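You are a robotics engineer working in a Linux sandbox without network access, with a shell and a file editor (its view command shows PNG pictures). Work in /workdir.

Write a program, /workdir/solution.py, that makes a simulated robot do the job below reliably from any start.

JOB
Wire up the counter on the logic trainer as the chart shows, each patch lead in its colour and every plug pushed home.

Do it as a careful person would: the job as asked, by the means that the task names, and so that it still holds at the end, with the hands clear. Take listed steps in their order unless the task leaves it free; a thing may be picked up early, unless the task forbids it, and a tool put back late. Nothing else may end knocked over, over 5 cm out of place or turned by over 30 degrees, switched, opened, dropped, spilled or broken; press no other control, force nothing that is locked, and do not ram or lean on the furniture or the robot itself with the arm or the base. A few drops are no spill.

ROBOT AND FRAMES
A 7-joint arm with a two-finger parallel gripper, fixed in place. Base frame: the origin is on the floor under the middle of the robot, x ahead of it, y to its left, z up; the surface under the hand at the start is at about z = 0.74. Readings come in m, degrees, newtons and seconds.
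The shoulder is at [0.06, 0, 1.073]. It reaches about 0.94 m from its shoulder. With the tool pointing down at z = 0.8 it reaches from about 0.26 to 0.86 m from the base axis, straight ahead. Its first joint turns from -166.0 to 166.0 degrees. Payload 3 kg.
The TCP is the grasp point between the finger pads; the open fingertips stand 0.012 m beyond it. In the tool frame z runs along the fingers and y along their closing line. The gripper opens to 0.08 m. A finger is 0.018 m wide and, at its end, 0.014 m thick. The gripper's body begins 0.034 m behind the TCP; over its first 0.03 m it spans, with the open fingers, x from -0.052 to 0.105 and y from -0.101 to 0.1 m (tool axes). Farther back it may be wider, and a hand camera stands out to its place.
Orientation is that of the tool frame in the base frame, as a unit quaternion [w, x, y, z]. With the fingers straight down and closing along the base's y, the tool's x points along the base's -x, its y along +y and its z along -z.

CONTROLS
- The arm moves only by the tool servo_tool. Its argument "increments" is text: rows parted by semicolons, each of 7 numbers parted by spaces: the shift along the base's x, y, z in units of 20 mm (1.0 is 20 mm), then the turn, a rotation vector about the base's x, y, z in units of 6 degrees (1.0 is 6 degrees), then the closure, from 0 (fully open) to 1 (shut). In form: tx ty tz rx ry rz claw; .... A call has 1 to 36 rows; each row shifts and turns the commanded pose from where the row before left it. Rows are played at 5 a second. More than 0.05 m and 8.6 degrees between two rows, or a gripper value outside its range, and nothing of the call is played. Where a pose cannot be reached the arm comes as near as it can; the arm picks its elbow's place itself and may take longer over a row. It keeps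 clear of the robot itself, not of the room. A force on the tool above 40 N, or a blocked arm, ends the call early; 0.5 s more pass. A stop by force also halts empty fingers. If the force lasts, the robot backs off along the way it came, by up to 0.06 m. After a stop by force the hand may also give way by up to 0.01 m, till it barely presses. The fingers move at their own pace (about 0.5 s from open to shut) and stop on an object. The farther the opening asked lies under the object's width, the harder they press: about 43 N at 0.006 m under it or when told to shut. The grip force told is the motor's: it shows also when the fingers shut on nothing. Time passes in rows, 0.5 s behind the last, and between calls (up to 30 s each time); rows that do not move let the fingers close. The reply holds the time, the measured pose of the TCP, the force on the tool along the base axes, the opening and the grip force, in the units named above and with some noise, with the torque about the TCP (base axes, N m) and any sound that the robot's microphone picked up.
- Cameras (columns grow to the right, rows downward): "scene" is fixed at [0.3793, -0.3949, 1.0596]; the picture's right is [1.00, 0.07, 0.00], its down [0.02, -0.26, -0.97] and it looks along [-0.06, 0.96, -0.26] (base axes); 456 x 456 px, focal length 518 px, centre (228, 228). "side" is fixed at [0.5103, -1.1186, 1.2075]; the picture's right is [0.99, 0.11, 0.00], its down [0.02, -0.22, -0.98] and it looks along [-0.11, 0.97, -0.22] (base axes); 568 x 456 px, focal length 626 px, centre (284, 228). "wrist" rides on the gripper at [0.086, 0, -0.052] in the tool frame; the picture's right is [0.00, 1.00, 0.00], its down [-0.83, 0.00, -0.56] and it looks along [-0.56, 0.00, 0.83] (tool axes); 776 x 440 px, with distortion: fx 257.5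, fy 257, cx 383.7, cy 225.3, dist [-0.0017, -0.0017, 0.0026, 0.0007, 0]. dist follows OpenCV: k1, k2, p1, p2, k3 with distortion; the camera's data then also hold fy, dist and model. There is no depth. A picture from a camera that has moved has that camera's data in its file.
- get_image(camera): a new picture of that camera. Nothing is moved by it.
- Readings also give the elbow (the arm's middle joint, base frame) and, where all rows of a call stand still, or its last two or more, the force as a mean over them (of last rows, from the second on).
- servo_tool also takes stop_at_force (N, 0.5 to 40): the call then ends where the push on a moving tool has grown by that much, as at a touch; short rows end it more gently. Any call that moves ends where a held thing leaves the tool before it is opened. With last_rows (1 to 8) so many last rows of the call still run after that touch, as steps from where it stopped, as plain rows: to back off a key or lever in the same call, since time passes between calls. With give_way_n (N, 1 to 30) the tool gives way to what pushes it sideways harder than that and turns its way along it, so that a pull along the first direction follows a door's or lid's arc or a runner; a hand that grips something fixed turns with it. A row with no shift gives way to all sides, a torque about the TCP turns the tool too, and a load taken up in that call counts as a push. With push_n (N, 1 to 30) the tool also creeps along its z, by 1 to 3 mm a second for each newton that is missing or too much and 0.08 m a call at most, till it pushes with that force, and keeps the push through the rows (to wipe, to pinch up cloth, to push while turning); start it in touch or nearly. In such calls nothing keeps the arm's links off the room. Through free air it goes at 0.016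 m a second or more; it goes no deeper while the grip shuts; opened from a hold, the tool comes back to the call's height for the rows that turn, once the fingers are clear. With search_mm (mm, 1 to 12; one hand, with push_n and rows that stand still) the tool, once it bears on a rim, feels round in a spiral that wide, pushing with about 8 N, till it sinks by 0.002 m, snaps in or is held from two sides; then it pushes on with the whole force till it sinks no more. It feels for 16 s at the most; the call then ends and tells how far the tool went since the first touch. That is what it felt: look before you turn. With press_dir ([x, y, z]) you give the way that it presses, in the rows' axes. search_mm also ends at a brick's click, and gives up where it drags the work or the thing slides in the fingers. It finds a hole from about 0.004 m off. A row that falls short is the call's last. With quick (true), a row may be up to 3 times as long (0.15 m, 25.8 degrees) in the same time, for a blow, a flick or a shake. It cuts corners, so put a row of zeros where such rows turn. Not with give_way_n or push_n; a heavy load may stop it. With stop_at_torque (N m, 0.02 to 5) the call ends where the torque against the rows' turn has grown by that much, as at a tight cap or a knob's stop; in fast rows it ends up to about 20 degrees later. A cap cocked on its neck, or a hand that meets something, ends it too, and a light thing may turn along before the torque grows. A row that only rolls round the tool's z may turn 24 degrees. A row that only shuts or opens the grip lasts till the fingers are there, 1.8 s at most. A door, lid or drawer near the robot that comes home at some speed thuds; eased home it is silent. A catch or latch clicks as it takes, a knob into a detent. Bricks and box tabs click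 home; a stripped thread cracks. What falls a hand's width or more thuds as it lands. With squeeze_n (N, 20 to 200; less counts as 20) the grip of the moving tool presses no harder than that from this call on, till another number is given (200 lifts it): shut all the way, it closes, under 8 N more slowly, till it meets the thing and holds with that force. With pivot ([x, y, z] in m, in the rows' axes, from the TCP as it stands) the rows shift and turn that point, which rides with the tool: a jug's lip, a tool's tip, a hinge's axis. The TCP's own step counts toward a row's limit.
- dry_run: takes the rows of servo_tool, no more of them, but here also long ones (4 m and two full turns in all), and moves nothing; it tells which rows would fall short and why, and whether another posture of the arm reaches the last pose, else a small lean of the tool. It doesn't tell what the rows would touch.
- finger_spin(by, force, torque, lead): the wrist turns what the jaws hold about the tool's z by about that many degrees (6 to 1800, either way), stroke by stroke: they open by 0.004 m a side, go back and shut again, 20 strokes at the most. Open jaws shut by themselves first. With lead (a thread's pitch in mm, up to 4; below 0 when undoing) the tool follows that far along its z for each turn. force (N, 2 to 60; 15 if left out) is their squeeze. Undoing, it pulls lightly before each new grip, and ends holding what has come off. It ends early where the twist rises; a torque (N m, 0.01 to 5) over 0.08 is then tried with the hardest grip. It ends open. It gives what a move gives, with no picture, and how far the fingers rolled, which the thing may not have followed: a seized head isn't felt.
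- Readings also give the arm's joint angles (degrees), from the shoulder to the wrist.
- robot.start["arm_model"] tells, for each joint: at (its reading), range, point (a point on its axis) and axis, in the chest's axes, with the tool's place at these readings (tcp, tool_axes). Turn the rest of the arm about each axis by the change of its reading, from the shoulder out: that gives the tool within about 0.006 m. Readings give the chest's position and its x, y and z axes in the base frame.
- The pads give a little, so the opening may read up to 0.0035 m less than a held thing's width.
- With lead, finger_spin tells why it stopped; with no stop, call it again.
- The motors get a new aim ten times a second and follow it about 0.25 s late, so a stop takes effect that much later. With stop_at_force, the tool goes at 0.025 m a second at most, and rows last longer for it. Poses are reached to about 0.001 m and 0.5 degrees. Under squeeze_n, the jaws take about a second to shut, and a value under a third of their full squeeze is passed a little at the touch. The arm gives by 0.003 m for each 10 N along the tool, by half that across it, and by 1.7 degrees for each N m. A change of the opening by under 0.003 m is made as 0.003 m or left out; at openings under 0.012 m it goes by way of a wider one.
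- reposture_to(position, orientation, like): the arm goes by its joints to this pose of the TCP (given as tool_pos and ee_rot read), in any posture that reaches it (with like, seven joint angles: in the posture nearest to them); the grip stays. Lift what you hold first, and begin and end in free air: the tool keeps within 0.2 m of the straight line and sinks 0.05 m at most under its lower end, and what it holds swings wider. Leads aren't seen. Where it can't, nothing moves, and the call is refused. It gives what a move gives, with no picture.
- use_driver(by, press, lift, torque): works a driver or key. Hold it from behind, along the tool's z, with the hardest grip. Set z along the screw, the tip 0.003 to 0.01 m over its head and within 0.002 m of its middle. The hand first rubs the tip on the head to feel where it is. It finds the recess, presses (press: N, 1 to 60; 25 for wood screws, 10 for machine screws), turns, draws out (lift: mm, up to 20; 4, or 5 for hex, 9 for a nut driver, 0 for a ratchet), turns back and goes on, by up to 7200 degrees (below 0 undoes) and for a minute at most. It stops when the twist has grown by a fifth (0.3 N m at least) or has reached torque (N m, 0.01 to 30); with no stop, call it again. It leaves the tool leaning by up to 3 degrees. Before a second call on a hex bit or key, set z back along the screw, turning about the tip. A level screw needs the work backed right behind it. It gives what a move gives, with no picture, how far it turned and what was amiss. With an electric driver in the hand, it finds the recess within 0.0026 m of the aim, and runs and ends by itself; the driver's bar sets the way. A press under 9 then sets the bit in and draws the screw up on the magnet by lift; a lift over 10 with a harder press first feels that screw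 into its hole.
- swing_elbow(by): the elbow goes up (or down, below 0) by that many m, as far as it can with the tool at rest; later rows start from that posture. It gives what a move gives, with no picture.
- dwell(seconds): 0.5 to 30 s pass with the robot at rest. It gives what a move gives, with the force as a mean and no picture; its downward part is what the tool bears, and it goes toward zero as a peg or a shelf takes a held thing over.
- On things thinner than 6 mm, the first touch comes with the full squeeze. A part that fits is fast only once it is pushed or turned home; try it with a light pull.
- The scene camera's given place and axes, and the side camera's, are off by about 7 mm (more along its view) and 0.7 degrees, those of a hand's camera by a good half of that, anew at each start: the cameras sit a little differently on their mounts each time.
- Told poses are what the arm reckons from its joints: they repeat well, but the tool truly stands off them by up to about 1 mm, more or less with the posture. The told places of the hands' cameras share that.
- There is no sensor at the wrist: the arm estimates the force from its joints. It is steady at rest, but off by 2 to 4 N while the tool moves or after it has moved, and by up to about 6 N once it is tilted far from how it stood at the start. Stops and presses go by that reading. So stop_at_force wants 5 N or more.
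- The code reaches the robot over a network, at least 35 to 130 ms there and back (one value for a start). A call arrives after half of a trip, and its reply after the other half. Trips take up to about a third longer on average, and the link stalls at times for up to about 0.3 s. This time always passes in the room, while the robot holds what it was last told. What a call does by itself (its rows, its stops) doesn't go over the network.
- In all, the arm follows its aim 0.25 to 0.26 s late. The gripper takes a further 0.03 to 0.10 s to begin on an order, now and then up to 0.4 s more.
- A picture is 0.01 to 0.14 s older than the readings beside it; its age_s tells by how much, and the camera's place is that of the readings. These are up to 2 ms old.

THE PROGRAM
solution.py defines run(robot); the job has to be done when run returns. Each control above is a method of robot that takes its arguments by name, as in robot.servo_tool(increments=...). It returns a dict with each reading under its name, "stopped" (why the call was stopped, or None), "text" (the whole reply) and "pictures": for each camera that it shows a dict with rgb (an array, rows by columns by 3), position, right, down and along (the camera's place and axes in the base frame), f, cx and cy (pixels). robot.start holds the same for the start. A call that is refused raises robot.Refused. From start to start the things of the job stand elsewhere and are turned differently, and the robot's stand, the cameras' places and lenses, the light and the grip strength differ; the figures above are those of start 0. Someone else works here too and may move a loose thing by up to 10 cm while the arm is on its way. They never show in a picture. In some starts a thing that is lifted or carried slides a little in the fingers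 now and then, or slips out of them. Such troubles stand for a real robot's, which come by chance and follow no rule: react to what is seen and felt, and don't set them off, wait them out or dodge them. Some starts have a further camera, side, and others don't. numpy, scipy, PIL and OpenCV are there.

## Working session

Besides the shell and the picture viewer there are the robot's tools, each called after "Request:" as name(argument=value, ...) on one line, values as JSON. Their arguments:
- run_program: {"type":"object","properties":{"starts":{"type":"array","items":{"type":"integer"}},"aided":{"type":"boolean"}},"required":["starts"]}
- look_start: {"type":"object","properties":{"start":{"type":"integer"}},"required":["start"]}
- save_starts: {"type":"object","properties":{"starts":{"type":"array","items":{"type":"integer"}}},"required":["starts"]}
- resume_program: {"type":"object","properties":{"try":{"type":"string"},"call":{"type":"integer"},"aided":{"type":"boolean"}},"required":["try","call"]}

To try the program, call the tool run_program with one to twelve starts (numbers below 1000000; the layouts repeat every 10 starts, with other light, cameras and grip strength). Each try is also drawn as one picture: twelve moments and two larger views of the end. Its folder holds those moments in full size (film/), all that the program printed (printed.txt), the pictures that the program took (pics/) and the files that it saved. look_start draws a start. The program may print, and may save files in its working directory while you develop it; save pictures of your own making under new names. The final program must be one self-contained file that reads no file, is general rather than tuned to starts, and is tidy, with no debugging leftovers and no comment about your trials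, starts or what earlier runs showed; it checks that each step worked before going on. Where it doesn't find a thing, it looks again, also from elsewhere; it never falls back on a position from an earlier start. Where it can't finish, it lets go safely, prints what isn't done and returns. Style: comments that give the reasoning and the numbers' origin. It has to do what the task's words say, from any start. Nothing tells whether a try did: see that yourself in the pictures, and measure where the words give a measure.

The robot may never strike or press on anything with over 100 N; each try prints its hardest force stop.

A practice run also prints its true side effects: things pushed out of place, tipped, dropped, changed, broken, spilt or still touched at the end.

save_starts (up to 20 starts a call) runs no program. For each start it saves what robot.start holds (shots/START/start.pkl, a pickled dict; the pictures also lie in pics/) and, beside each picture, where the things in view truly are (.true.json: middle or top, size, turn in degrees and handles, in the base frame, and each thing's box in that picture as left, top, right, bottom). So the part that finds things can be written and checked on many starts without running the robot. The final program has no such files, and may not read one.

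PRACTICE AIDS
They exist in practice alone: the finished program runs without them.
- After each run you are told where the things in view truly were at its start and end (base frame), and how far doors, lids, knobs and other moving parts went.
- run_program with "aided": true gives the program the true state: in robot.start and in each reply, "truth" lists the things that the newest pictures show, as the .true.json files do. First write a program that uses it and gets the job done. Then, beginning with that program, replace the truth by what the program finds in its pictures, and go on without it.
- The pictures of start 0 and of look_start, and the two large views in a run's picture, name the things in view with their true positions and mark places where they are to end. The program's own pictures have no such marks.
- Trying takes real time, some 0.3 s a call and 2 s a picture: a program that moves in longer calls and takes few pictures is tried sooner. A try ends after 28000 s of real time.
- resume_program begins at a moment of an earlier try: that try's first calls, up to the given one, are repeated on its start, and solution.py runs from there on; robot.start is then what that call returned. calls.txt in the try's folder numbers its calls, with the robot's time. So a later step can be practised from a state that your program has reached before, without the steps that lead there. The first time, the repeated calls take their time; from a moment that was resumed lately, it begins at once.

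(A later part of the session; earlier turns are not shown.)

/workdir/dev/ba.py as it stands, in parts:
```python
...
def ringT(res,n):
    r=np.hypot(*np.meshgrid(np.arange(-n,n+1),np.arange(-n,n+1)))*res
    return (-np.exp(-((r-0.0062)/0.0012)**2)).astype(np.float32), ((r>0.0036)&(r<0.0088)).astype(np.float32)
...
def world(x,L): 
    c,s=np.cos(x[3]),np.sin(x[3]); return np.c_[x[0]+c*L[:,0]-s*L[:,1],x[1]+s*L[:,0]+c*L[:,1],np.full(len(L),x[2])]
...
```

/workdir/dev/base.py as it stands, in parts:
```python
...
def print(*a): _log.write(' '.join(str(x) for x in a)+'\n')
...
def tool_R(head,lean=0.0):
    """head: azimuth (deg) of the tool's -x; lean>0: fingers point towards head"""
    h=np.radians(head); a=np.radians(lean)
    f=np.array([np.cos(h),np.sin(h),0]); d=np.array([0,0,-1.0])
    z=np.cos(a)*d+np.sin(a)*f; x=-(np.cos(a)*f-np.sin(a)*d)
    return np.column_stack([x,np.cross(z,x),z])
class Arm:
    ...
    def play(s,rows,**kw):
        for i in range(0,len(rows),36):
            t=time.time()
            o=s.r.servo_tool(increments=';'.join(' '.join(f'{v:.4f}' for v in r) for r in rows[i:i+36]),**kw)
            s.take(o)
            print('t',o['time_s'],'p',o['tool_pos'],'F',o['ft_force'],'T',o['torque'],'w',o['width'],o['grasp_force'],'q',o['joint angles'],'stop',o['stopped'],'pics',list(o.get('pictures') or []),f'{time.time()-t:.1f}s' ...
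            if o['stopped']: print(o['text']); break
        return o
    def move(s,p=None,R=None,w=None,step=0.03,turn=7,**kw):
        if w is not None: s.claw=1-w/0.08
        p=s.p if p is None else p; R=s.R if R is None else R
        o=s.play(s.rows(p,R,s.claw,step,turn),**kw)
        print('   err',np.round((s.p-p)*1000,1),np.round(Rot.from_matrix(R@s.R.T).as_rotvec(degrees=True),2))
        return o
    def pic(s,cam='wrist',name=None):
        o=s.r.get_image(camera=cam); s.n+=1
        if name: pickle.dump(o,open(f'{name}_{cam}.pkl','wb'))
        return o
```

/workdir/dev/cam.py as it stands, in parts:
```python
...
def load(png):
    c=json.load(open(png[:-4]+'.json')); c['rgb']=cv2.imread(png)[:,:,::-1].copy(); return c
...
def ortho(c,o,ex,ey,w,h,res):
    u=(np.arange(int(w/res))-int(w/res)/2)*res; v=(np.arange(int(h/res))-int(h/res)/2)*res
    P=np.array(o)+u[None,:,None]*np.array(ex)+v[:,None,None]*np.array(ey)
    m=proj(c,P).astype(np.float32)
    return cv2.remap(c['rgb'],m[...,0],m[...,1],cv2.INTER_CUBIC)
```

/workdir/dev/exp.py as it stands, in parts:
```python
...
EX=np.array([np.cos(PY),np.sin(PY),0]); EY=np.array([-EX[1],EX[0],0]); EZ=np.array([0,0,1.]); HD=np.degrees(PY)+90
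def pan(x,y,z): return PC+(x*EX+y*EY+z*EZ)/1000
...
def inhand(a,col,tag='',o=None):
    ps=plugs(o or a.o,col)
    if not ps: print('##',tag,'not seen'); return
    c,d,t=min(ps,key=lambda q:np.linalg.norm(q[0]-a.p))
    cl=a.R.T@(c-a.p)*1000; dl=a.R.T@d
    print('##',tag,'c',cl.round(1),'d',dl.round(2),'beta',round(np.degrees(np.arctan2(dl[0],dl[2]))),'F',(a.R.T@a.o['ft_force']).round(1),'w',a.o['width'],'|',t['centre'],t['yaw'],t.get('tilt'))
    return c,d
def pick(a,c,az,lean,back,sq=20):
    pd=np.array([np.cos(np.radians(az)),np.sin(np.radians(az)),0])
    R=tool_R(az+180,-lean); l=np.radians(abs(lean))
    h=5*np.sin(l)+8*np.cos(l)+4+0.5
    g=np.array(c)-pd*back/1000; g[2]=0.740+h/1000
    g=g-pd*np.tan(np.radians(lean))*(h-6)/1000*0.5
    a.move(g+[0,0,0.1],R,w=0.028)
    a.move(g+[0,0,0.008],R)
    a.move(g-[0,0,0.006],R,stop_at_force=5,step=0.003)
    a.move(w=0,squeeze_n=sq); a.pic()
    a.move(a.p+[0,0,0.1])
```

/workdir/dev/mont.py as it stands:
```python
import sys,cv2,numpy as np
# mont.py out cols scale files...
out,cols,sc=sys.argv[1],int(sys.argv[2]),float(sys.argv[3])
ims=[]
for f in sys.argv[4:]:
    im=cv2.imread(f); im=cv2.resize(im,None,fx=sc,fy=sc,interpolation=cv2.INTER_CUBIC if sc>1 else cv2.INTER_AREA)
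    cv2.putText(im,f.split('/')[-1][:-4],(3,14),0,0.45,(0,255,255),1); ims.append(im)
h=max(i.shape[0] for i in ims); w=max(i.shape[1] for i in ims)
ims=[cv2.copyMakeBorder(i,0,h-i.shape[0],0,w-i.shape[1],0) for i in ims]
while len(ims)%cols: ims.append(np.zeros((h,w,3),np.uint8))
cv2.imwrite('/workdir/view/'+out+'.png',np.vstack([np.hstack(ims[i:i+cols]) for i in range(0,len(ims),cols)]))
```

```bash
cd /workdir/runs/006_start0; grep -E '^##|^stopped' log.txt | cut -c1-170; ls pics/*.png | tr '\n' ' '
```

```text
stopped in row 5: the force on the tool passed its limit at 40 N (the readings are from after the stop); the commanded pose is now the measured one
## picked c [2.9 0.2 6.3] d [ 1. -0.  0.] beta 90 F [-0.1  0.6  0.2] w 0.0111 | [0.411, 0.169, 0.846] -32.0 90
## over c [2.9 0.3 6.3] d [ 1.   -0.01 -0.  ] beta 90 F [-0.3  1.2 -1.1] w 0.0111 | [0.241, 0.433, 0.783] -45.0 90
## 21 10 c [2.  0.6 6.4] d [ 1.   -0.01  0.  ] beta 90 F [ 0.1  1.1 -0.1] w 0.0111 | [0.241, 0.434, 0.778] -45.0 90
## 21 7 c [2.4 0.1 6.7] d [ 1.    0.01 -0.06] beta 93 F [ 0.8 -0.2 -4.4] w 0.0111 | [0.241, 0.434, 0.775] -46.0 87
## 20 4 c [3.2 0.4 5.9] d [ 0.97  0.03 -0.24] beta 104 F [ 0.5  0.5 -3.1] w 0.0111 | [0.24, 0.434, 0.771] -47.0 76
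## 19 1 c [3.2 0.1 6.3] d [ 0.95  0.04 -0.31] beta 108 F [ 4.8  2.3 -4.7] w 0.0112 | [0.241, 0.434, 0.769] -47.0 72
## 17 -2 c [2.4 0.1 6.2] d [ 0.87  0.07 -0.48] beta 119 F [ 7.2  2.4 -6.2] w 0.0114 | [0.242, 0.436, 0.765] -50.0 61
## 15 -5 c [ 3.  -0.2  6.6] d [ 0.75  0.1  -0.65] beta 131 F [ 8.2  2.3 -5.3] w 0.0114 | [0.245, 0.437, 0.761] -53.0 49
## 13 -7 c [3.5 0.1 7.1] d [ 0.67  0.1  -0.73] beta 138 F [ 9.1  0.3 -3.6] w 0.0114 | [0.246, 0.438, 0.759] -54.0 43
## 11 -9 c [3.9 0.  6.9] d [ 0.66  0.11 -0.74] beta 138 F [14.3 -1.5 -8.9] w 0.0113 | [0.246, 0.438, 0.759] -55.0 42
## 10 -11 c [6.5 0.5 4. ] d [ 0.63  0.13 -0.77] beta 141 F [  8.4   1.9 -12.4] w 0.012 | [0.247, 0.44, 0.76] -57.0 40
## up c [6.5 0.9 4.2] d [ 0.63  0.12 -0.77] beta 141 F [-0.3  0.9  1.7] w 0.012 | [0.231, 0.425, 0.849] -56.0 40
stopped in row 5: the force on the tool changed by as much as was asked; the commanded pose now lies on the row's line, as far along as the tool got
## picked c [10.9 -0.7  6.5] d [ 1.  0. -0.] beta 90 F [-0.8 -1.1 -0.4] w 0.0111 | [0.16, 0.429, 0.846] 67.0 90
## over c [11.1  0.2  6.1] d [ 1. -0.  0.] beta 90 F [ 0.1  1.6 -1.3] w 0.0111 | [0.241, 0.434, 0.783] -45.0 90
## 21 10 c [11.8  0.6  6.5] d [ 1.   -0.01 -0.  ] beta 90 F [-0.3  0.9 -0.7] w 0.0111 | [0.24, 0.434, 0.777] -45.0 90
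## 21 7 c [11.7  0.7  6.7] d [ 1.   -0.01 -0.01] beta 91 F [ 1.1  0.3 -5. ] w 0.0111 | [0.24, 0.434, 0.776] -45.0 89
## 20 4 c [11.1  0.2  8.3] d [ 0.98  0.01 -0.21] beta 102 F [ 0.1  0.4 -1.1] w 0.0109 | [0.241, 0.433, 0.768] -46.0 78
## 19 1 c [10.6  0.3  8. ] d [ 0.97  0.01 -0.22] beta 103 F [ 0.9  0.9 -1.2] w 0.0109 | [0.241, 0.434, 0.766] -46.0 77
## 17 -2 c [10.7  0.1  8.1] d [ 0.97  0.02 -0.26] beta 105 F [ 3.8  1.3 -2.7] w 0.0111 | [0.241, 0.434, 0.764] -47.0 75
## 15 -5 c [11.8  0.2  8.8] d [ 0.95  0.03 -0.31] beta 108 F [ 4.9  1.2 -3.4] w 0.0111 | [0.241, 0.433, 0.76] -47.0 72
## 13 -7 c [11.2  0.2  9. ] d [ 0.94  0.05 -0.35] beta 110 F [ 3.2  1.  -3.7] w 0.0111 | [0.241, 0.434, 0.758] -48.0 70
## 11 -9 c [11.1  0.7  9.7] d [ 0.91  0.06 -0.42] beta 115 F [ 5.3  1.1 -4.4] w 0.0112 | [0.241, 0.435, 0.755] -49.0 65
## 10 -11 c [10.9  0.3 10.3] d [ 0.86  0.07 -0.5 ] beta 120 F [ 6.9  3.2 -5.6] w 0.0111 | [0.242, 0.435, 0.753] -50.0 60
## up c [10.7  0.2  9.4] d [ 0.86  0.06 -0.5 ] beta 120 F [ 0.1  0.5 -0.8] w 0.0111 | [0.228, 0.421, 0.844] -49.0 60
pics/000_scene.png pics/000_side.png pics/000_wrist.png pics/006_wrist.png pics/008_wrist.png pics/012_wrist.png pics/024_wrist.png pics/025_scene.png pics/028_wrist.png pics/031_scene.png pics/041_wrist.png pics/044_wrist.png pics/048_wrist.png pics/059_wrist.png pics/060_scene.png pics/063_wrist.png pics/066_scene.png 
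```

```bash
cd /workdir/runs/006_start0; grep -E '^t |err' log.txt | head -12 | cut -c1-200; cd pics; python3 /workdir/dev/mont.py a 2 1 024_wrist.png 028_wrist.png 031_scene.png 066_scene.png
```

```text
t 2.8 p [0.4125, 0.1718, 0.8527] F [0.3, 0.6, -0.6] T [-0.18, 0.1, 0.06] w 0.0277 0.1 q [44.0, 1.0, -17.9, 157.7, 0.7, 21.5, -32.6] stop None pics [] 2.7s
   err [0.4 0.1 0.2] [ 0.06 -0.1  -0.15]
t 4.2 p [0.4117, 0.172, 0.7602] F [-1.4, 0.2, 1.0] T [-0.19, -0.09, 0.02] w 0.0277 0.0 q [37.5, 20.4, -6.7, 153.9, 20.9, 6.3, -47.6] stop None pics [] 1.1s
   err [-0.4  0.3 -0.3] [ 0.06 -0.1   0.  ]
t 5.6 p [0.4125, 0.1717, 0.7525] F [-0.2, -0.8, -0.4] T [0.03, -0.02, -0.01] w 0.0277 0.1 q [36.2, 22.0, -5.3, 153.3, 21.4, 5.2, -48.1] stop stopped in row 5: the force on the tool passed its limit at
   err [0.4 0.  6. ] [ 0.06 -0.1  -0.15]
t 7.2 p [0.4127, 0.1717, 0.7524] F [-0.1, -0.6, -0.5] T [0.02, -0.01, -0.01] w 0.0111 17.8 q [36.1, 22.1, -5.3, 153.3, 21.4, 5.2, -48.1] stop None pics [] 1.8s
   err [ 0.2  0.  -0.1] [0.   0.   0.16]
t 8.7 p [0.4127, 0.1714, 0.8523] F [-0.4, 0.4, -0.2] T [-0.23, 0.02, 0.0] w 0.0111 17.9 q [47.5, 1.2, -21.3, 157.7, 0.9, 21.3, -32.7] stop None pics [] 3.0s
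   err [ 0.  -0.3 -0.1] [ 0.04  0.16 -0.  ]
t 11.6 p [0.2414, 0.4359, 0.8534] F [-1.1, 0.1, -0.2] T [0.15, -0.15, 0.03] w 0.0111 18.1 q [68.1, 10.8, -0.7, 142.9, -0.2, 26.3, 22.6] stop None pics [] 8.8s
   err [-1.2  0.7 -0.1] [ 0.06  0.15 -0.38]
```

View /workdir/view/a.png

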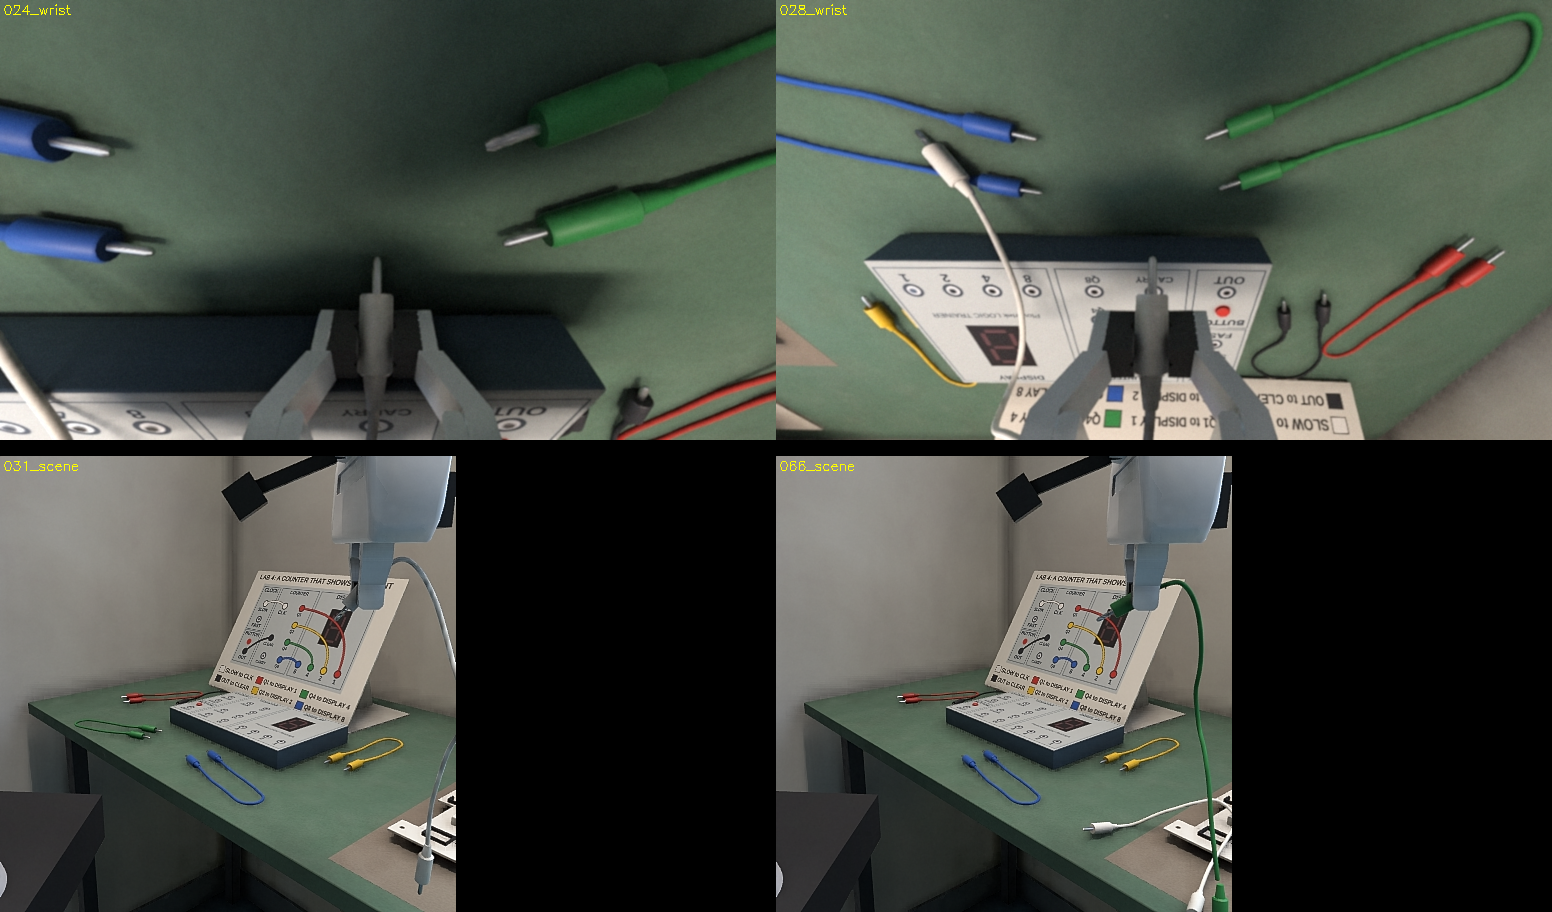

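```bash
cd /workdir/dev; python3 - <<'EOF'
s=open('exp.py').read()
s=s.replace("""    a.move(g-[0,0,0.006],R,stop_at_force=5,step=0.003)
""","""    a.move(g+[0,0,0.0005],R,step=0.003)
""")
s=s.replace("""    cl=a.R.T@(c-a.p)*1000; dl=a.R.T@d""","""    d=d*[1,1,-1]; cl=a.R.T@(c-a.p)*1000; dl=a.R.T@d""")
s+='''
def path(a,poses,**kw):
    rows=[]; p,R=a.p,a.R
    for q,S in poses:
        a.p,a.R=p,R; rows+=a.rows(q,S,a.claw); p,R=q,S
    return a.play(rows,**kw)
def pivot_poses(W,e,L,t0=-22,t1=0,n=20):
    head=np.degrees(np.arctan2(-e[1],-e[0])); out=[]
    for k in np.linspace(0,1,n):
        ph=np.radians((90+t0)*(1-k)); t=t0+(t1-t0)*k
        R=tool_R(head,-t)
        tip=W+e*(1.0*np.sin(ph)-1.5*np.cos(ph)**4+0.5*np.sin(ph))/1000+EZ*(-7+2*k)/1000
        cor=tip-L*(e*np.sin(ph)-EZ*np.cos(ph))
        out.append((cor-R[:,2]*0.0068,R))
    return out
def insert(a,col,S,head,err=(0,0)):
    c,d=inhand(a,col,'pre',a.pic()); cl=a.R.T@(c-a.p); dl=a.R.T@d
    beta=np.degrees(np.arctan2(dl[0],dl[2])); R=tool_R(head,beta); tip=cl+dl*0.025
    P=S-R@tip+(EX*err[0]+EY*err[1])/1000
    a.move(P+EZ*0.03,R); a.move(P+EZ*0.003,R); inhand(a,col,'above',a.pic())
    for z in range(0,-17,-2):
        a.move(P+EZ*z/1000,R,step=0.001); inhand(a,col,f'z {z} real {(a.p-P)[2]*1000:.1f}')
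        if a.o['ft_force'][2]>30: break
    a.pic(); a.pic('scene')
'''
open('exp.py','w').write(s)
EOF
cat > e5.py <<'EOF'
def run(robot):
    a=Arm(robot)
    col='white'
    pick(a,[0.411,0.170,0.746],-122,0,6); inhand(a,col,'picked',a.pic())
    ps=pivot_poses(pan(140,-20,0),-EX,0.031)
    a.move(ps[0][0]+EX*0.01+EZ*0.06,ps[0][1]); a.move(ps[0][0]+EX*0.004,ps[0][1]); inhand(a,col,'start',a.pic()); a.pic('scene')
    for i in range(0,20,2):
        path(a,ps[i:i+2]); inhand(a,col,f'piv {i}')
    a.pic(); a.pic('scene')
    a.move(a.p+EX*0.005); a.move(a.p+EZ*0.03); a.move(w=0,squeeze_n=200)
    insert(a,col,pan(90,-55,0),HD)
    a.move(w=0.018); inhand(a,col,'released',a.pic())
    a.move(a.p+EZ*0.1); inhand(a,col,'up',a.pic()); a.pic('scene')
EOF
cat base.py exp.py e5.py > ../solution.py
```

```text
(no output)
```

Request:
run_program(starts=[0], aided=true)

```text
start 0: the program ran to its end; ended at 47 s after 46 calls; force stops 0; side effects: none; picture: runs/007_start0/film.png
truly, at the start (base frame, m): white patch lead middle [0.444, 0.257, 0.742]; white patch plug middle [0.381, 0.189, 0.746], turned -32.0 degrees; white patch plug middle [0.411, 0.17, 0.746], turned -32.0 degrees; black patch lead middle [0.271, 0.685, 0.742]; black patch plug middle [0.204, 0.625, 0.746], turned -28.0 degrees; black patch plug middle [0.236, 0.608, 0.746], turned -28.0 degrees; red patch lead middle [0.179, 0.688, 0.742]; red patch plug middle [0.089, 0.666, 0.746], turned -65.0 degrees; red patch plug middle [0.104, 0.633, 0.746], turned -65.0 degrees; yellow patch lead middle [0.562, 0.406, 0.742]; yellow patch plug middle [0.486, 0.353, 0.746], turned -45.0 degrees; yellow patch plug middle [0.512, 0.328, 0.746], turned -45.0 degrees; green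 patch lead middle [0.083, 0.481, 0.742]; green patch plug middle [0.16, 0.429, 0.746], turned 67.0 degrees; green patch plug middle [0.174, 0.462, 0.746], turned 67.0 degrees; blue patch lead middle [0.331, 0.258, 0.742]
truly, at the end (base frame, m): white patch lead middle [0.419, 0.413, 0.82]; white patch plug middle [0.462, 0.343, 0.754], turned -86.0 degrees; white patch plug middle [0.383, 0.366, 0.785], turned -57.0 degrees; black patch lead middle [0.271, 0.685, 0.742]; black patch plug middle [0.204, 0.625, 0.746], turned -28.0 degrees; black patch plug middle [0.236, 0.608, 0.746], turned -28.0 degrees; red patch lead middle [0.179, 0.688, 0.742]; red patch plug middle [0.089, 0.666, 0.746], turned -65.0 degrees; red patch plug middle [0.104, 0.633, 0.746], turned -65.0 degrees; yellow patch lead middle [0.562, 0.406, 0.742]; yellow patch plug middle [0.486, 0.353, 0.746], turned -44.0 degrees; yellow patch plug middle [0.512, 0.328, 0.746], turned -45.0 degrees; green patch lead middle [0.083, 0.481, 0.742]; green patch plug middle [0.16, 0.429, 0.746], turned 67.0 degrees; green patch plug middle [0.174, 0.462, 0.746], turned 67.0 degrees; blue patch lead middle [0.331, 0.258, 0.742]
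```

```bash
cd /workdir/runs/007_start0; grep -E '^##|^stopped|sound' log.txt | cut -c1-170; ls pics/*.png | tr '\n' ' '
```

```text
## picked c [5.8 0.2 7.4] d [ 1. -0.  0.] beta 90 F [-0.4  1.4  1.3] w 0.0109 | [0.41, 0.17, 0.846] -32.0 90
## start c [6.9 0.1 6.3] d [ 1. -0.  0.] beta 90 F [ 0.6 -0.7 -1.2] w 0.0109 | [0.46, 0.337, 0.776] -135.0 68
## piv 0 c [ 6.3 -0.   7.2] d [1.   0.01 0.02] beta 89 F [-5.1 -0.7  1.5] w 0.0109 | [0.459, 0.338, 0.777] -136.0 68
## piv 2 c [ 5.  -0.   9.1] d [0.99 0.01 0.17] beta 80 F [-7.4 -1.   1.7] w 0.0109 | [0.459, 0.339, 0.78] -136.0 62
## piv 4 c [ 4.4  0.3 10.8] d [0.95 0.01 0.3 ] beta 73 F [-11.1  -1.5   1.6] w 0.0111 | [0.458, 0.34, 0.782] -136.0 56
## piv 6 c [ 3.6 -0.2 12.6] d [0.84 0.05 0.55] beta 57 F [-7.8  0.4 -0.1] w 0.0113 | [0.455, 0.343, 0.785] -140.0 43
## piv 8 c [ 2.3  0.1 14. ] d [0.77 0.06 0.64] beta 50 F [-4.6  0.2  0.6] w 0.0112 | [0.454, 0.344, 0.784] -141.0 39
## piv 10 c [ 0.4 -0.1 15.5] d [0.68 0.07 0.73] beta 43 F [-2.9  0.7  1.7] w 0.0112 | [0.453, 0.344, 0.786] -142.0 34
## piv 12 c [ 0.   0.2 16.4] d [0.59 0.06 0.8 ] beta 37 F [-0.4 -0.5  0.5] w 0.0112 | [0.452, 0.346, 0.787] -143.0 30
## piv 14 c [-0.8  0.3 17.1] d [0.51 0.07 0.86] beta 31 F [-2.4 -0.3  0.5] w 0.0112 | [0.451, 0.347, 0.788] -144.0 26
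## piv 16 c [-3.6 -0.3 18. ] d [0.32 0.05 0.95] beta 19 F [-1.4  0.4 -0.5] w 0.0112 | [0.449, 0.349, 0.788] -145.0 17
## piv 18 c [-4.4  0.2 17.9] d [0.22 0.04 0.97] beta 13 F [ 0.4 -0.   0.4] w 0.0112 | [0.447, 0.35, 0.788] -146.0 13
## pre c [-4.7 -0.2 17.8] d [0.22 0.04 0.97] beta 13 F [-0.3  0.1  0.1] w 0.0108 | [0.45, 0.346, 0.818] -146.0 13
## above c [-4.9 -0.4 18.2] d [ 0.22 -0.01  0.98] beta 13 F [-0.4  1.2 -0.9] w 0.0108 | [0.384, 0.365, 0.801] -56.0 0
## z 0 real -0.1 c [-5.6  0.5 18.3] d [0.22 0.01 0.98] beta 13 F [-0.4  1.2 -0.4] w 0.0108 | [0.384, 0.366, 0.798] -56.0 0
## z -2 real -1.9 c [-5.1  0.3 18.5] d [ 0.22 -0.    0.97] beta 13 F [ 0.7  1.7 -1.6] w 0.0108 | [0.383, 0.366, 0.796] -57.0 0
## z -4 real -3.0 c [-4.6  0.5 18.3] d [ 0.24 -0.    0.97] beta 14 F [ 0.2  6.4 -2.8] w 0.0108 | [0.383, 0.366, 0.795] -56.0 1
## z -6 real -4.3 c [-4.7  0.3 18. ] d [0.24 0.01 0.97] beta 14 F [-0.9  3.7 -7.7] w 0.0108 | [0.383, 0.366, 0.794] -56.0 1
## z -8 real -7.2 c [-4.6  0.4 18.1] d [ 0.24 -0.    0.97] beta 14 F [ 0.6  6.  -8.8] w 0.0108 | [0.383, 0.366, 0.791] -57.0 1
## z -10 real -7.7 c [-4.8 -0.1 18.6] d [0.26 0.   0.97] beta 15 F [  0.4   5.6 -13.9] w 0.0108 | [0.384, 0.366, 0.79] -57.0 2
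## z -12 real -8.9 c [-5.   0.2 17.5] d [0.26 0.01 0.97] beta 15 F [ -2.    5.5 -20.5] w 0.0108 | [0.384, 0.366, 0.79] -56.0 2
## z -14 real -13.9 c [-4.7  0.8 17.4] d [0.26 0.01 0.97] beta 15 F [ -2.8   4.9 -23.2] w 0.0108 | [0.383, 0.366, 0.785] -57.0 2
## z -16 real -13.9 c [-4.8  0.8 17.4] d [0.24 0.   0.97] beta 14 F [ -3.6   6.4 -27.1] w 0.0108 | [0.383, 0.366, 0.785] -57.0 1
## released c [-5.3  0.6 17.5] d [0.24 0.   0.97] beta 14 F [-0.6  0.5 -1.8] w 0.0178 | [0.383, 0.366, 0.785] -57.0 1
## up c [ 10.1   3.8 104.8] d [0.22 0.01 0.98] beta 13 F [0.  1.3 0.9] w 0.0178 | [0.383, 0.366, 0.785] -57.0 1
pics/000_scene.png pics/000_side.png pics/000_wrist.png pics/006_wrist.png pics/008_wrist.png pics/012_wrist.png pics/013_scene.png pics/025_wrist.png pics/026_scene.png pics/030_wrist.png pics/034_wrist.png pics/046_wrist.png pics/047_scene.png pics/049_wrist.png pics/051_wrist.png pics/052_scene.png 
```

```bash
cd /workdir/runs/007_start0/pics; python3 /workdir/dev/mont.py a 2 1 012_wrist.png 025_wrist.png 034_wrist.png 046_wrist.png 049_wrist.png 051_wrist.png; python3 -c "
import cv2,numpy as np
cv2.imwrite('/workdir/view/b.png',np.hstack([cv2.resize(cv2.imread(f)[170:370,170:370],None,fx=2.4,fy=2.4,interpolation=cv2.INTER_CUBIC) for f in ['013_scene.png','026_scene.png','047_scene.png','052_scene.png']]))"
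```

```text
(no output)
```

View /workdir/view/a.png

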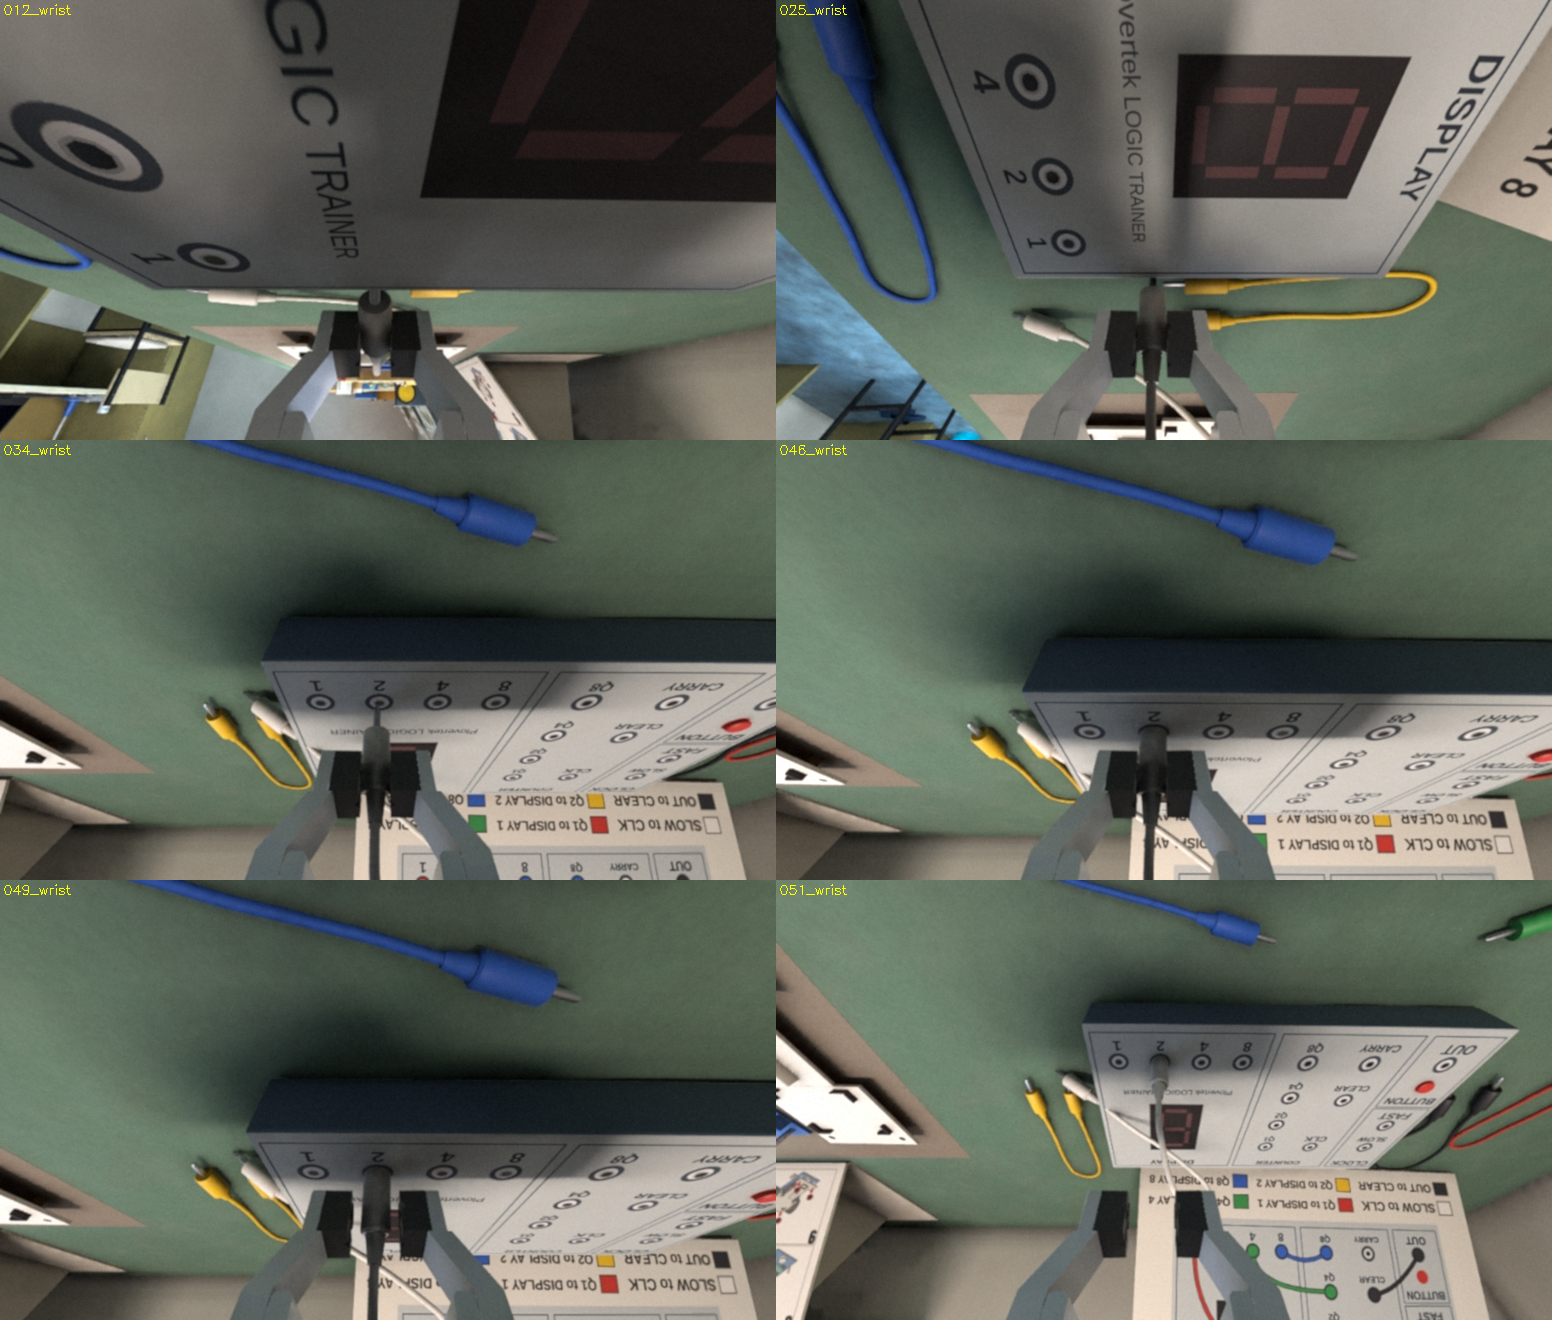

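View /workdir/view/b.png

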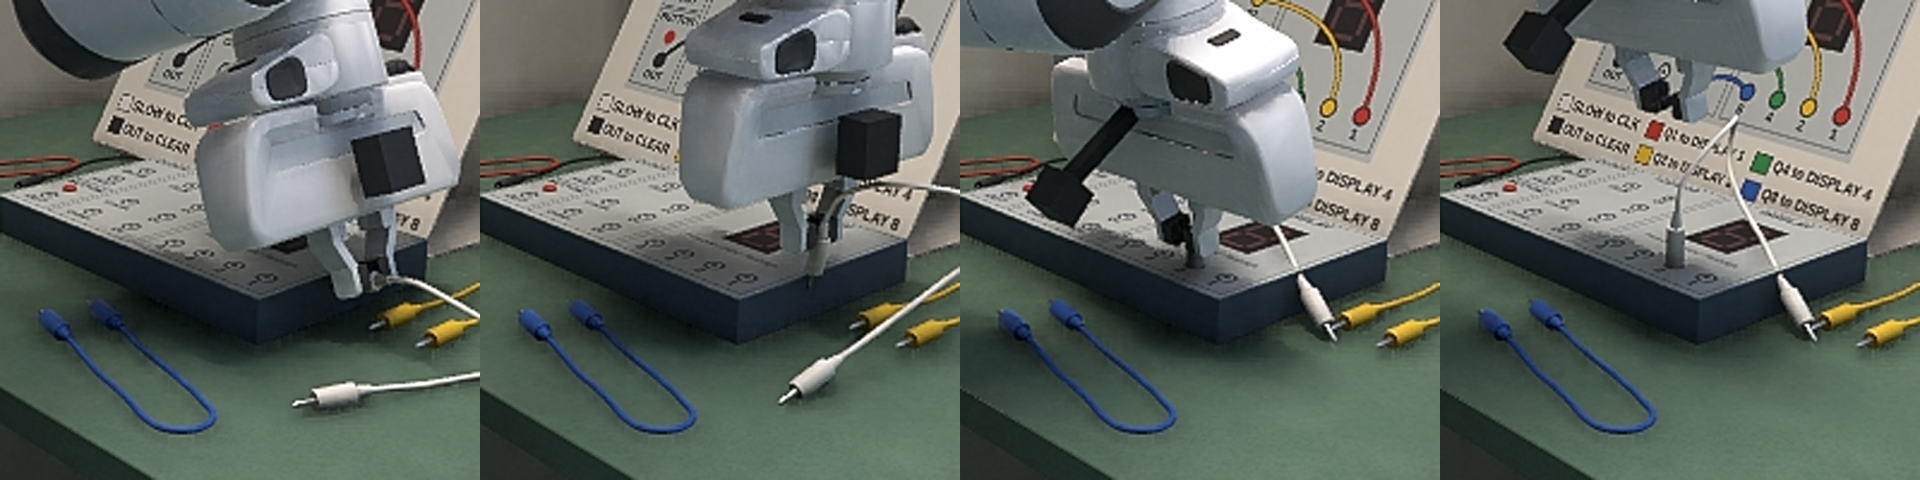

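```bash
cd /workdir/dev; cat > lay.py <<'EOF'
from ba import *
import itertools
def find(c,z=0.7735):
    res=0.001; ctr=np.array([0.3,0.5,z]); im=ortho(c,ctr,[1,0,0],[0,1,0],0.9,0.9,res).astype(np.float32).mean(2)
    T,M=ringT(res,9); s=cv2.matchTemplate(cv2.copyMakeBorder(im,9,9,9,9,cv2.BORDER_REPLICATE),T,cv2.TM_CCOEFF_NORMED,mask=M); s=np.clip(np.nan_to_num(s,posinf=0,neginf=0),0,1)**2
    s=cv2.dilate(s,np.ones((5,5))); best=(0,)
    for yaw in np.radians(np.arange(-70,20,1.0)):
        W=np.round(world([0,0,0,yaw],L)[:,:2]/res).astype(int); acc=sum(s[150+j:750+j,150+i:750+i] for i,j in W)
        j,i=np.unravel_index(acc.argmax(),acc.shape)
        if acc[j,i]>best[0]: best=(acc[j,i],ctr[0]+(i-300)*res,ctr[1]+(j-300)*res,z,yaw)
    return best
ims=[]
for i in range(10):
    b=max((find(load(f'../shots/{k}/pics/000_wrist.png'))+(k,) for k in (i,i+10)))
    x=b[1:5]; print(i,np.round(b,3),'yaw',np.degrees(b[4]).round(),'HD-az',(np.degrees(b[4])+90-np.degrees(np.arctan2(x[1],x[0]-.06))).round(),'r',np.hypot(x[0]-.06,x[1]).round(2))
    ex=np.array([np.cos(x[3]),np.sin(x[3]),0]); ey=np.array([-ex[1],ex[0],0])
    th={}
    for f in glob.glob(f'../shots/{i}/pics/*.true.json')+glob.glob(f'../shots/{i+10}/pics/*.true.json'):
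        for t in json.load(open(f))['things']:
            if 'plug' in t['name']: th[(t['name'],tuple(t['centre']))]=t
    print('   ',' '.join(f"{k[0][:3]}({(np.array(k[1])-x[:3])@ex*1000:.0f},{(np.array(k[1])-x[:3])@ey*1000:.0f},{k[1][2]*1000-740:.0f},a{(t['yaw']-90-np.degrees(x[3])+180)%360-180:.0f},t{t['tilt']})" for k,t in sorted(th.items())))
    cams=[load(f'../shots/{k}/pics/000_wrist.png') for k in (i,i+10)]
    c=max(cams,key=lambda c:(ortho(c,[x[0],x[1],0.74],ex,-ey,0.8,0.5,0.004).sum(2)>0).sum())
    im=ortho(c,np.array([x[0],x[1],0.742])-ey*0.05,ex,-ey,0.9,0.5,0.0014); 
    cv2.rectangle(im,(int(321-100),int(178-36-61)),(int(321+100),int(178-36+61)),(255,0,255),1)
    ims.append(im)
ims+=[ims[0]*0]*2
cv2.imwrite('../view/a.png',np.vstack([np.hstack(ims[i:i+3]) for i in range(0,12,3)])[:,:,::-1])
EOF
python3 lay.py
```

```text
0 [10.723  0.363  0.461  0.774 -0.803  0.   ] yaw -46.0 HD-az -13.0 r 0.55
    bla(-228,-0,6,a-72,t90) bla(-194,11,6,a-72,t90) gre(-118,-168,6,a23,t90) gre(-132,-135,6,a23,t90) red(-338,-55,6,a-109,t90) red(-304,-67,6,a-109,t90) whi(208,-176,6,a-76,t90) whi(243,-168,6,a-76,t90) yel(163,13,6,a-89,t90) yel(199,15,6,a-89,t90)
1 [ 9.116  0.346  0.609  0.774 -0.96  11.   ] yaw -55.0 HD-az -30.0 r 0.67
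    bla(-213,-61,6,a-112,t90) bla(-180,-76,6,a-113,t90) gre(-87,-199,6,a4,t90) gre(-90,-163,6,a4,t90) red(-281,-139,6,a-109,t90) red(-246,-151,6,a-109,t90) whi(268,-100,6,a-103,t90) whi(304,-109,6,a-103,t90) yel(205,8,6,a-94,t90) yel(240,5,6,a-94,t90)
2 [11.413  0.362  0.491  0.774 -0.873 12.   ] yaw -50.0 HD-az -18.0 r 0.58
    bla(-213,-77,6,a-110,t90) bla(-180,-90,6,a-110,t90) gre(-12,-171,6,a16,t90) gre(-22,-137,6,a16,t90) red(-336,-72,6,a-79,t90) red(-300,-65,6,a-79,t90) whi(300,-35,6,a-75,t90) whi(334,-25,6,a-75,t90) yel(194,110,6,a-88,t90) yel(230,112,6,a-88,t90)
3 [ 5.769  0.31   0.573  0.774 -0.75  13.   ] yaw -43.0 HD-az -19.0 r 0.63
    bla(-238,25,6,a-101,t90) bla(-203,18,6,a-101,t90) gre(-134,-157,6,a31,t90) gre(-152,-126,6,a31,t90) red(-240,-52,6,a-116,t90) red(-208,-67,6,a-116,t90) whi(273,67,6,a-125,t90) whi(303,46,6,a-125,t90) yel(229,-59,6,a-110,t90) yel(262,-71,6,a-110,t90)
4 [ 2.258  0.533  0.404  0.774 -0.785  4.   ] yaw -45.0 HD-az 4.0 r 0.62
    bla(-46,62,6,a-135,t90) bla(-71,87,6,a-135,t90) gre(-78,-117,6,a-62,t90) gre(-46,-101,6,a-62,t90) red(-196,13,6,a-135,t90) red(-221,39,6,a-135,t90) whi(193,-357,6,a-154,t90) whi(178,-325,6,a-154,t90) yel(240,-160,6,a-117,t90) yel(272,-176,6,a-117,t90)
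5 [10.871  0.246  0.609  0.774 -0.785  5.   ] yaw -45.0 HD-az -28.0 r 0.64
    bla(-220,9,6,a-79,t90) bla(-184,16,6,a-79,t90) gre(-60,-187,6,a-28,t90) gre(-44,-156,6,a-28,t90) red(-207,-114,6,a-91,t90) red(-170,-115,6,a-91,t90) whi(246,-164,6,a-125,t90) whi(275,-185,6,a-125,t90) yel(187,30,6,a-128,t90) yel(215,8,6,a-128,t90)
6 [10.933  0.408  0.549  0.774 -0.908  6.   ] yaw -52.0 HD-az -20.0 r 0.65
    bla(-215,-39,6,a-78,t90) bla(-179,-31,6,a-78,t90) gre(-95,-174,6,a19,t90) gre(-107,-141,6,a19,t90) red(-282,-101,6,a-104,t90) red(-247,-110,6,a-104,t90) whi(295,-44,6,a-103,t90) whi(330,-52,6,a-103,t90) yel(184,-9,6,a-92,t90) yel(220,-11,6,a-92,t90)
7 [ 7.758  0.333  0.512  0.774 -0.733 17.   ] yaw -42.0 HD-az -14.0 r 0.58
    bla(-228,-117,6,a-62,t90) bla(-197,-99,6,a-62,t90) gre(-86,-162,6,a23,t90) gre(-100,-129,6,a23,t90) red(-344,59,6,a-112,t90) red(-311,46,6,a-112,t90) whi(257,-118,6,a-121,t90) whi(287,-136,6,a-121,t90) yel(176,-130,6,a-102,t90) yel(211,-137,6,a-102,t90)
8 [ 4.613  0.281  0.553  0.774 -0.82  18.   ] yaw -47.0 HD-az -25.0 r 0.6
    bla(-216,-7,6,a-79,t90) bla(-180,0,6,a-79,t90) gre(-82,-155,6,a37,t90) gre(-104,-126,6,a37,t90) red(-207,-102,6,a-88,t90) red(-172,-101,6,a-88,t90) whi(270,-82,6,a-82,t89) whi(306,-76,6,a-82,t90) yel(200,25,6,a-64,t90) yel(232,41,6,a-64,t90)
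9 [10.337  0.381  0.508  0.774 -0.873 19.   ] yaw -50.0 HD-az -18.0 r 0.6
    bla(-222,-46,6,a-76,t90) bla(-188,-37,6,a-76,t90) gre(-56,-172,6,a28,t90) gre(-72,-140,6,a28,t90) red(-303,-166,6,a-105,t90) red(-268,-175,6,a-105,t90) whi(287,-46,6,a-115,t90) whi(320,-61,6,a-115,t90) yel(185,8,6,a-71,t90) yel(219,20,6,a-71,t90)
```

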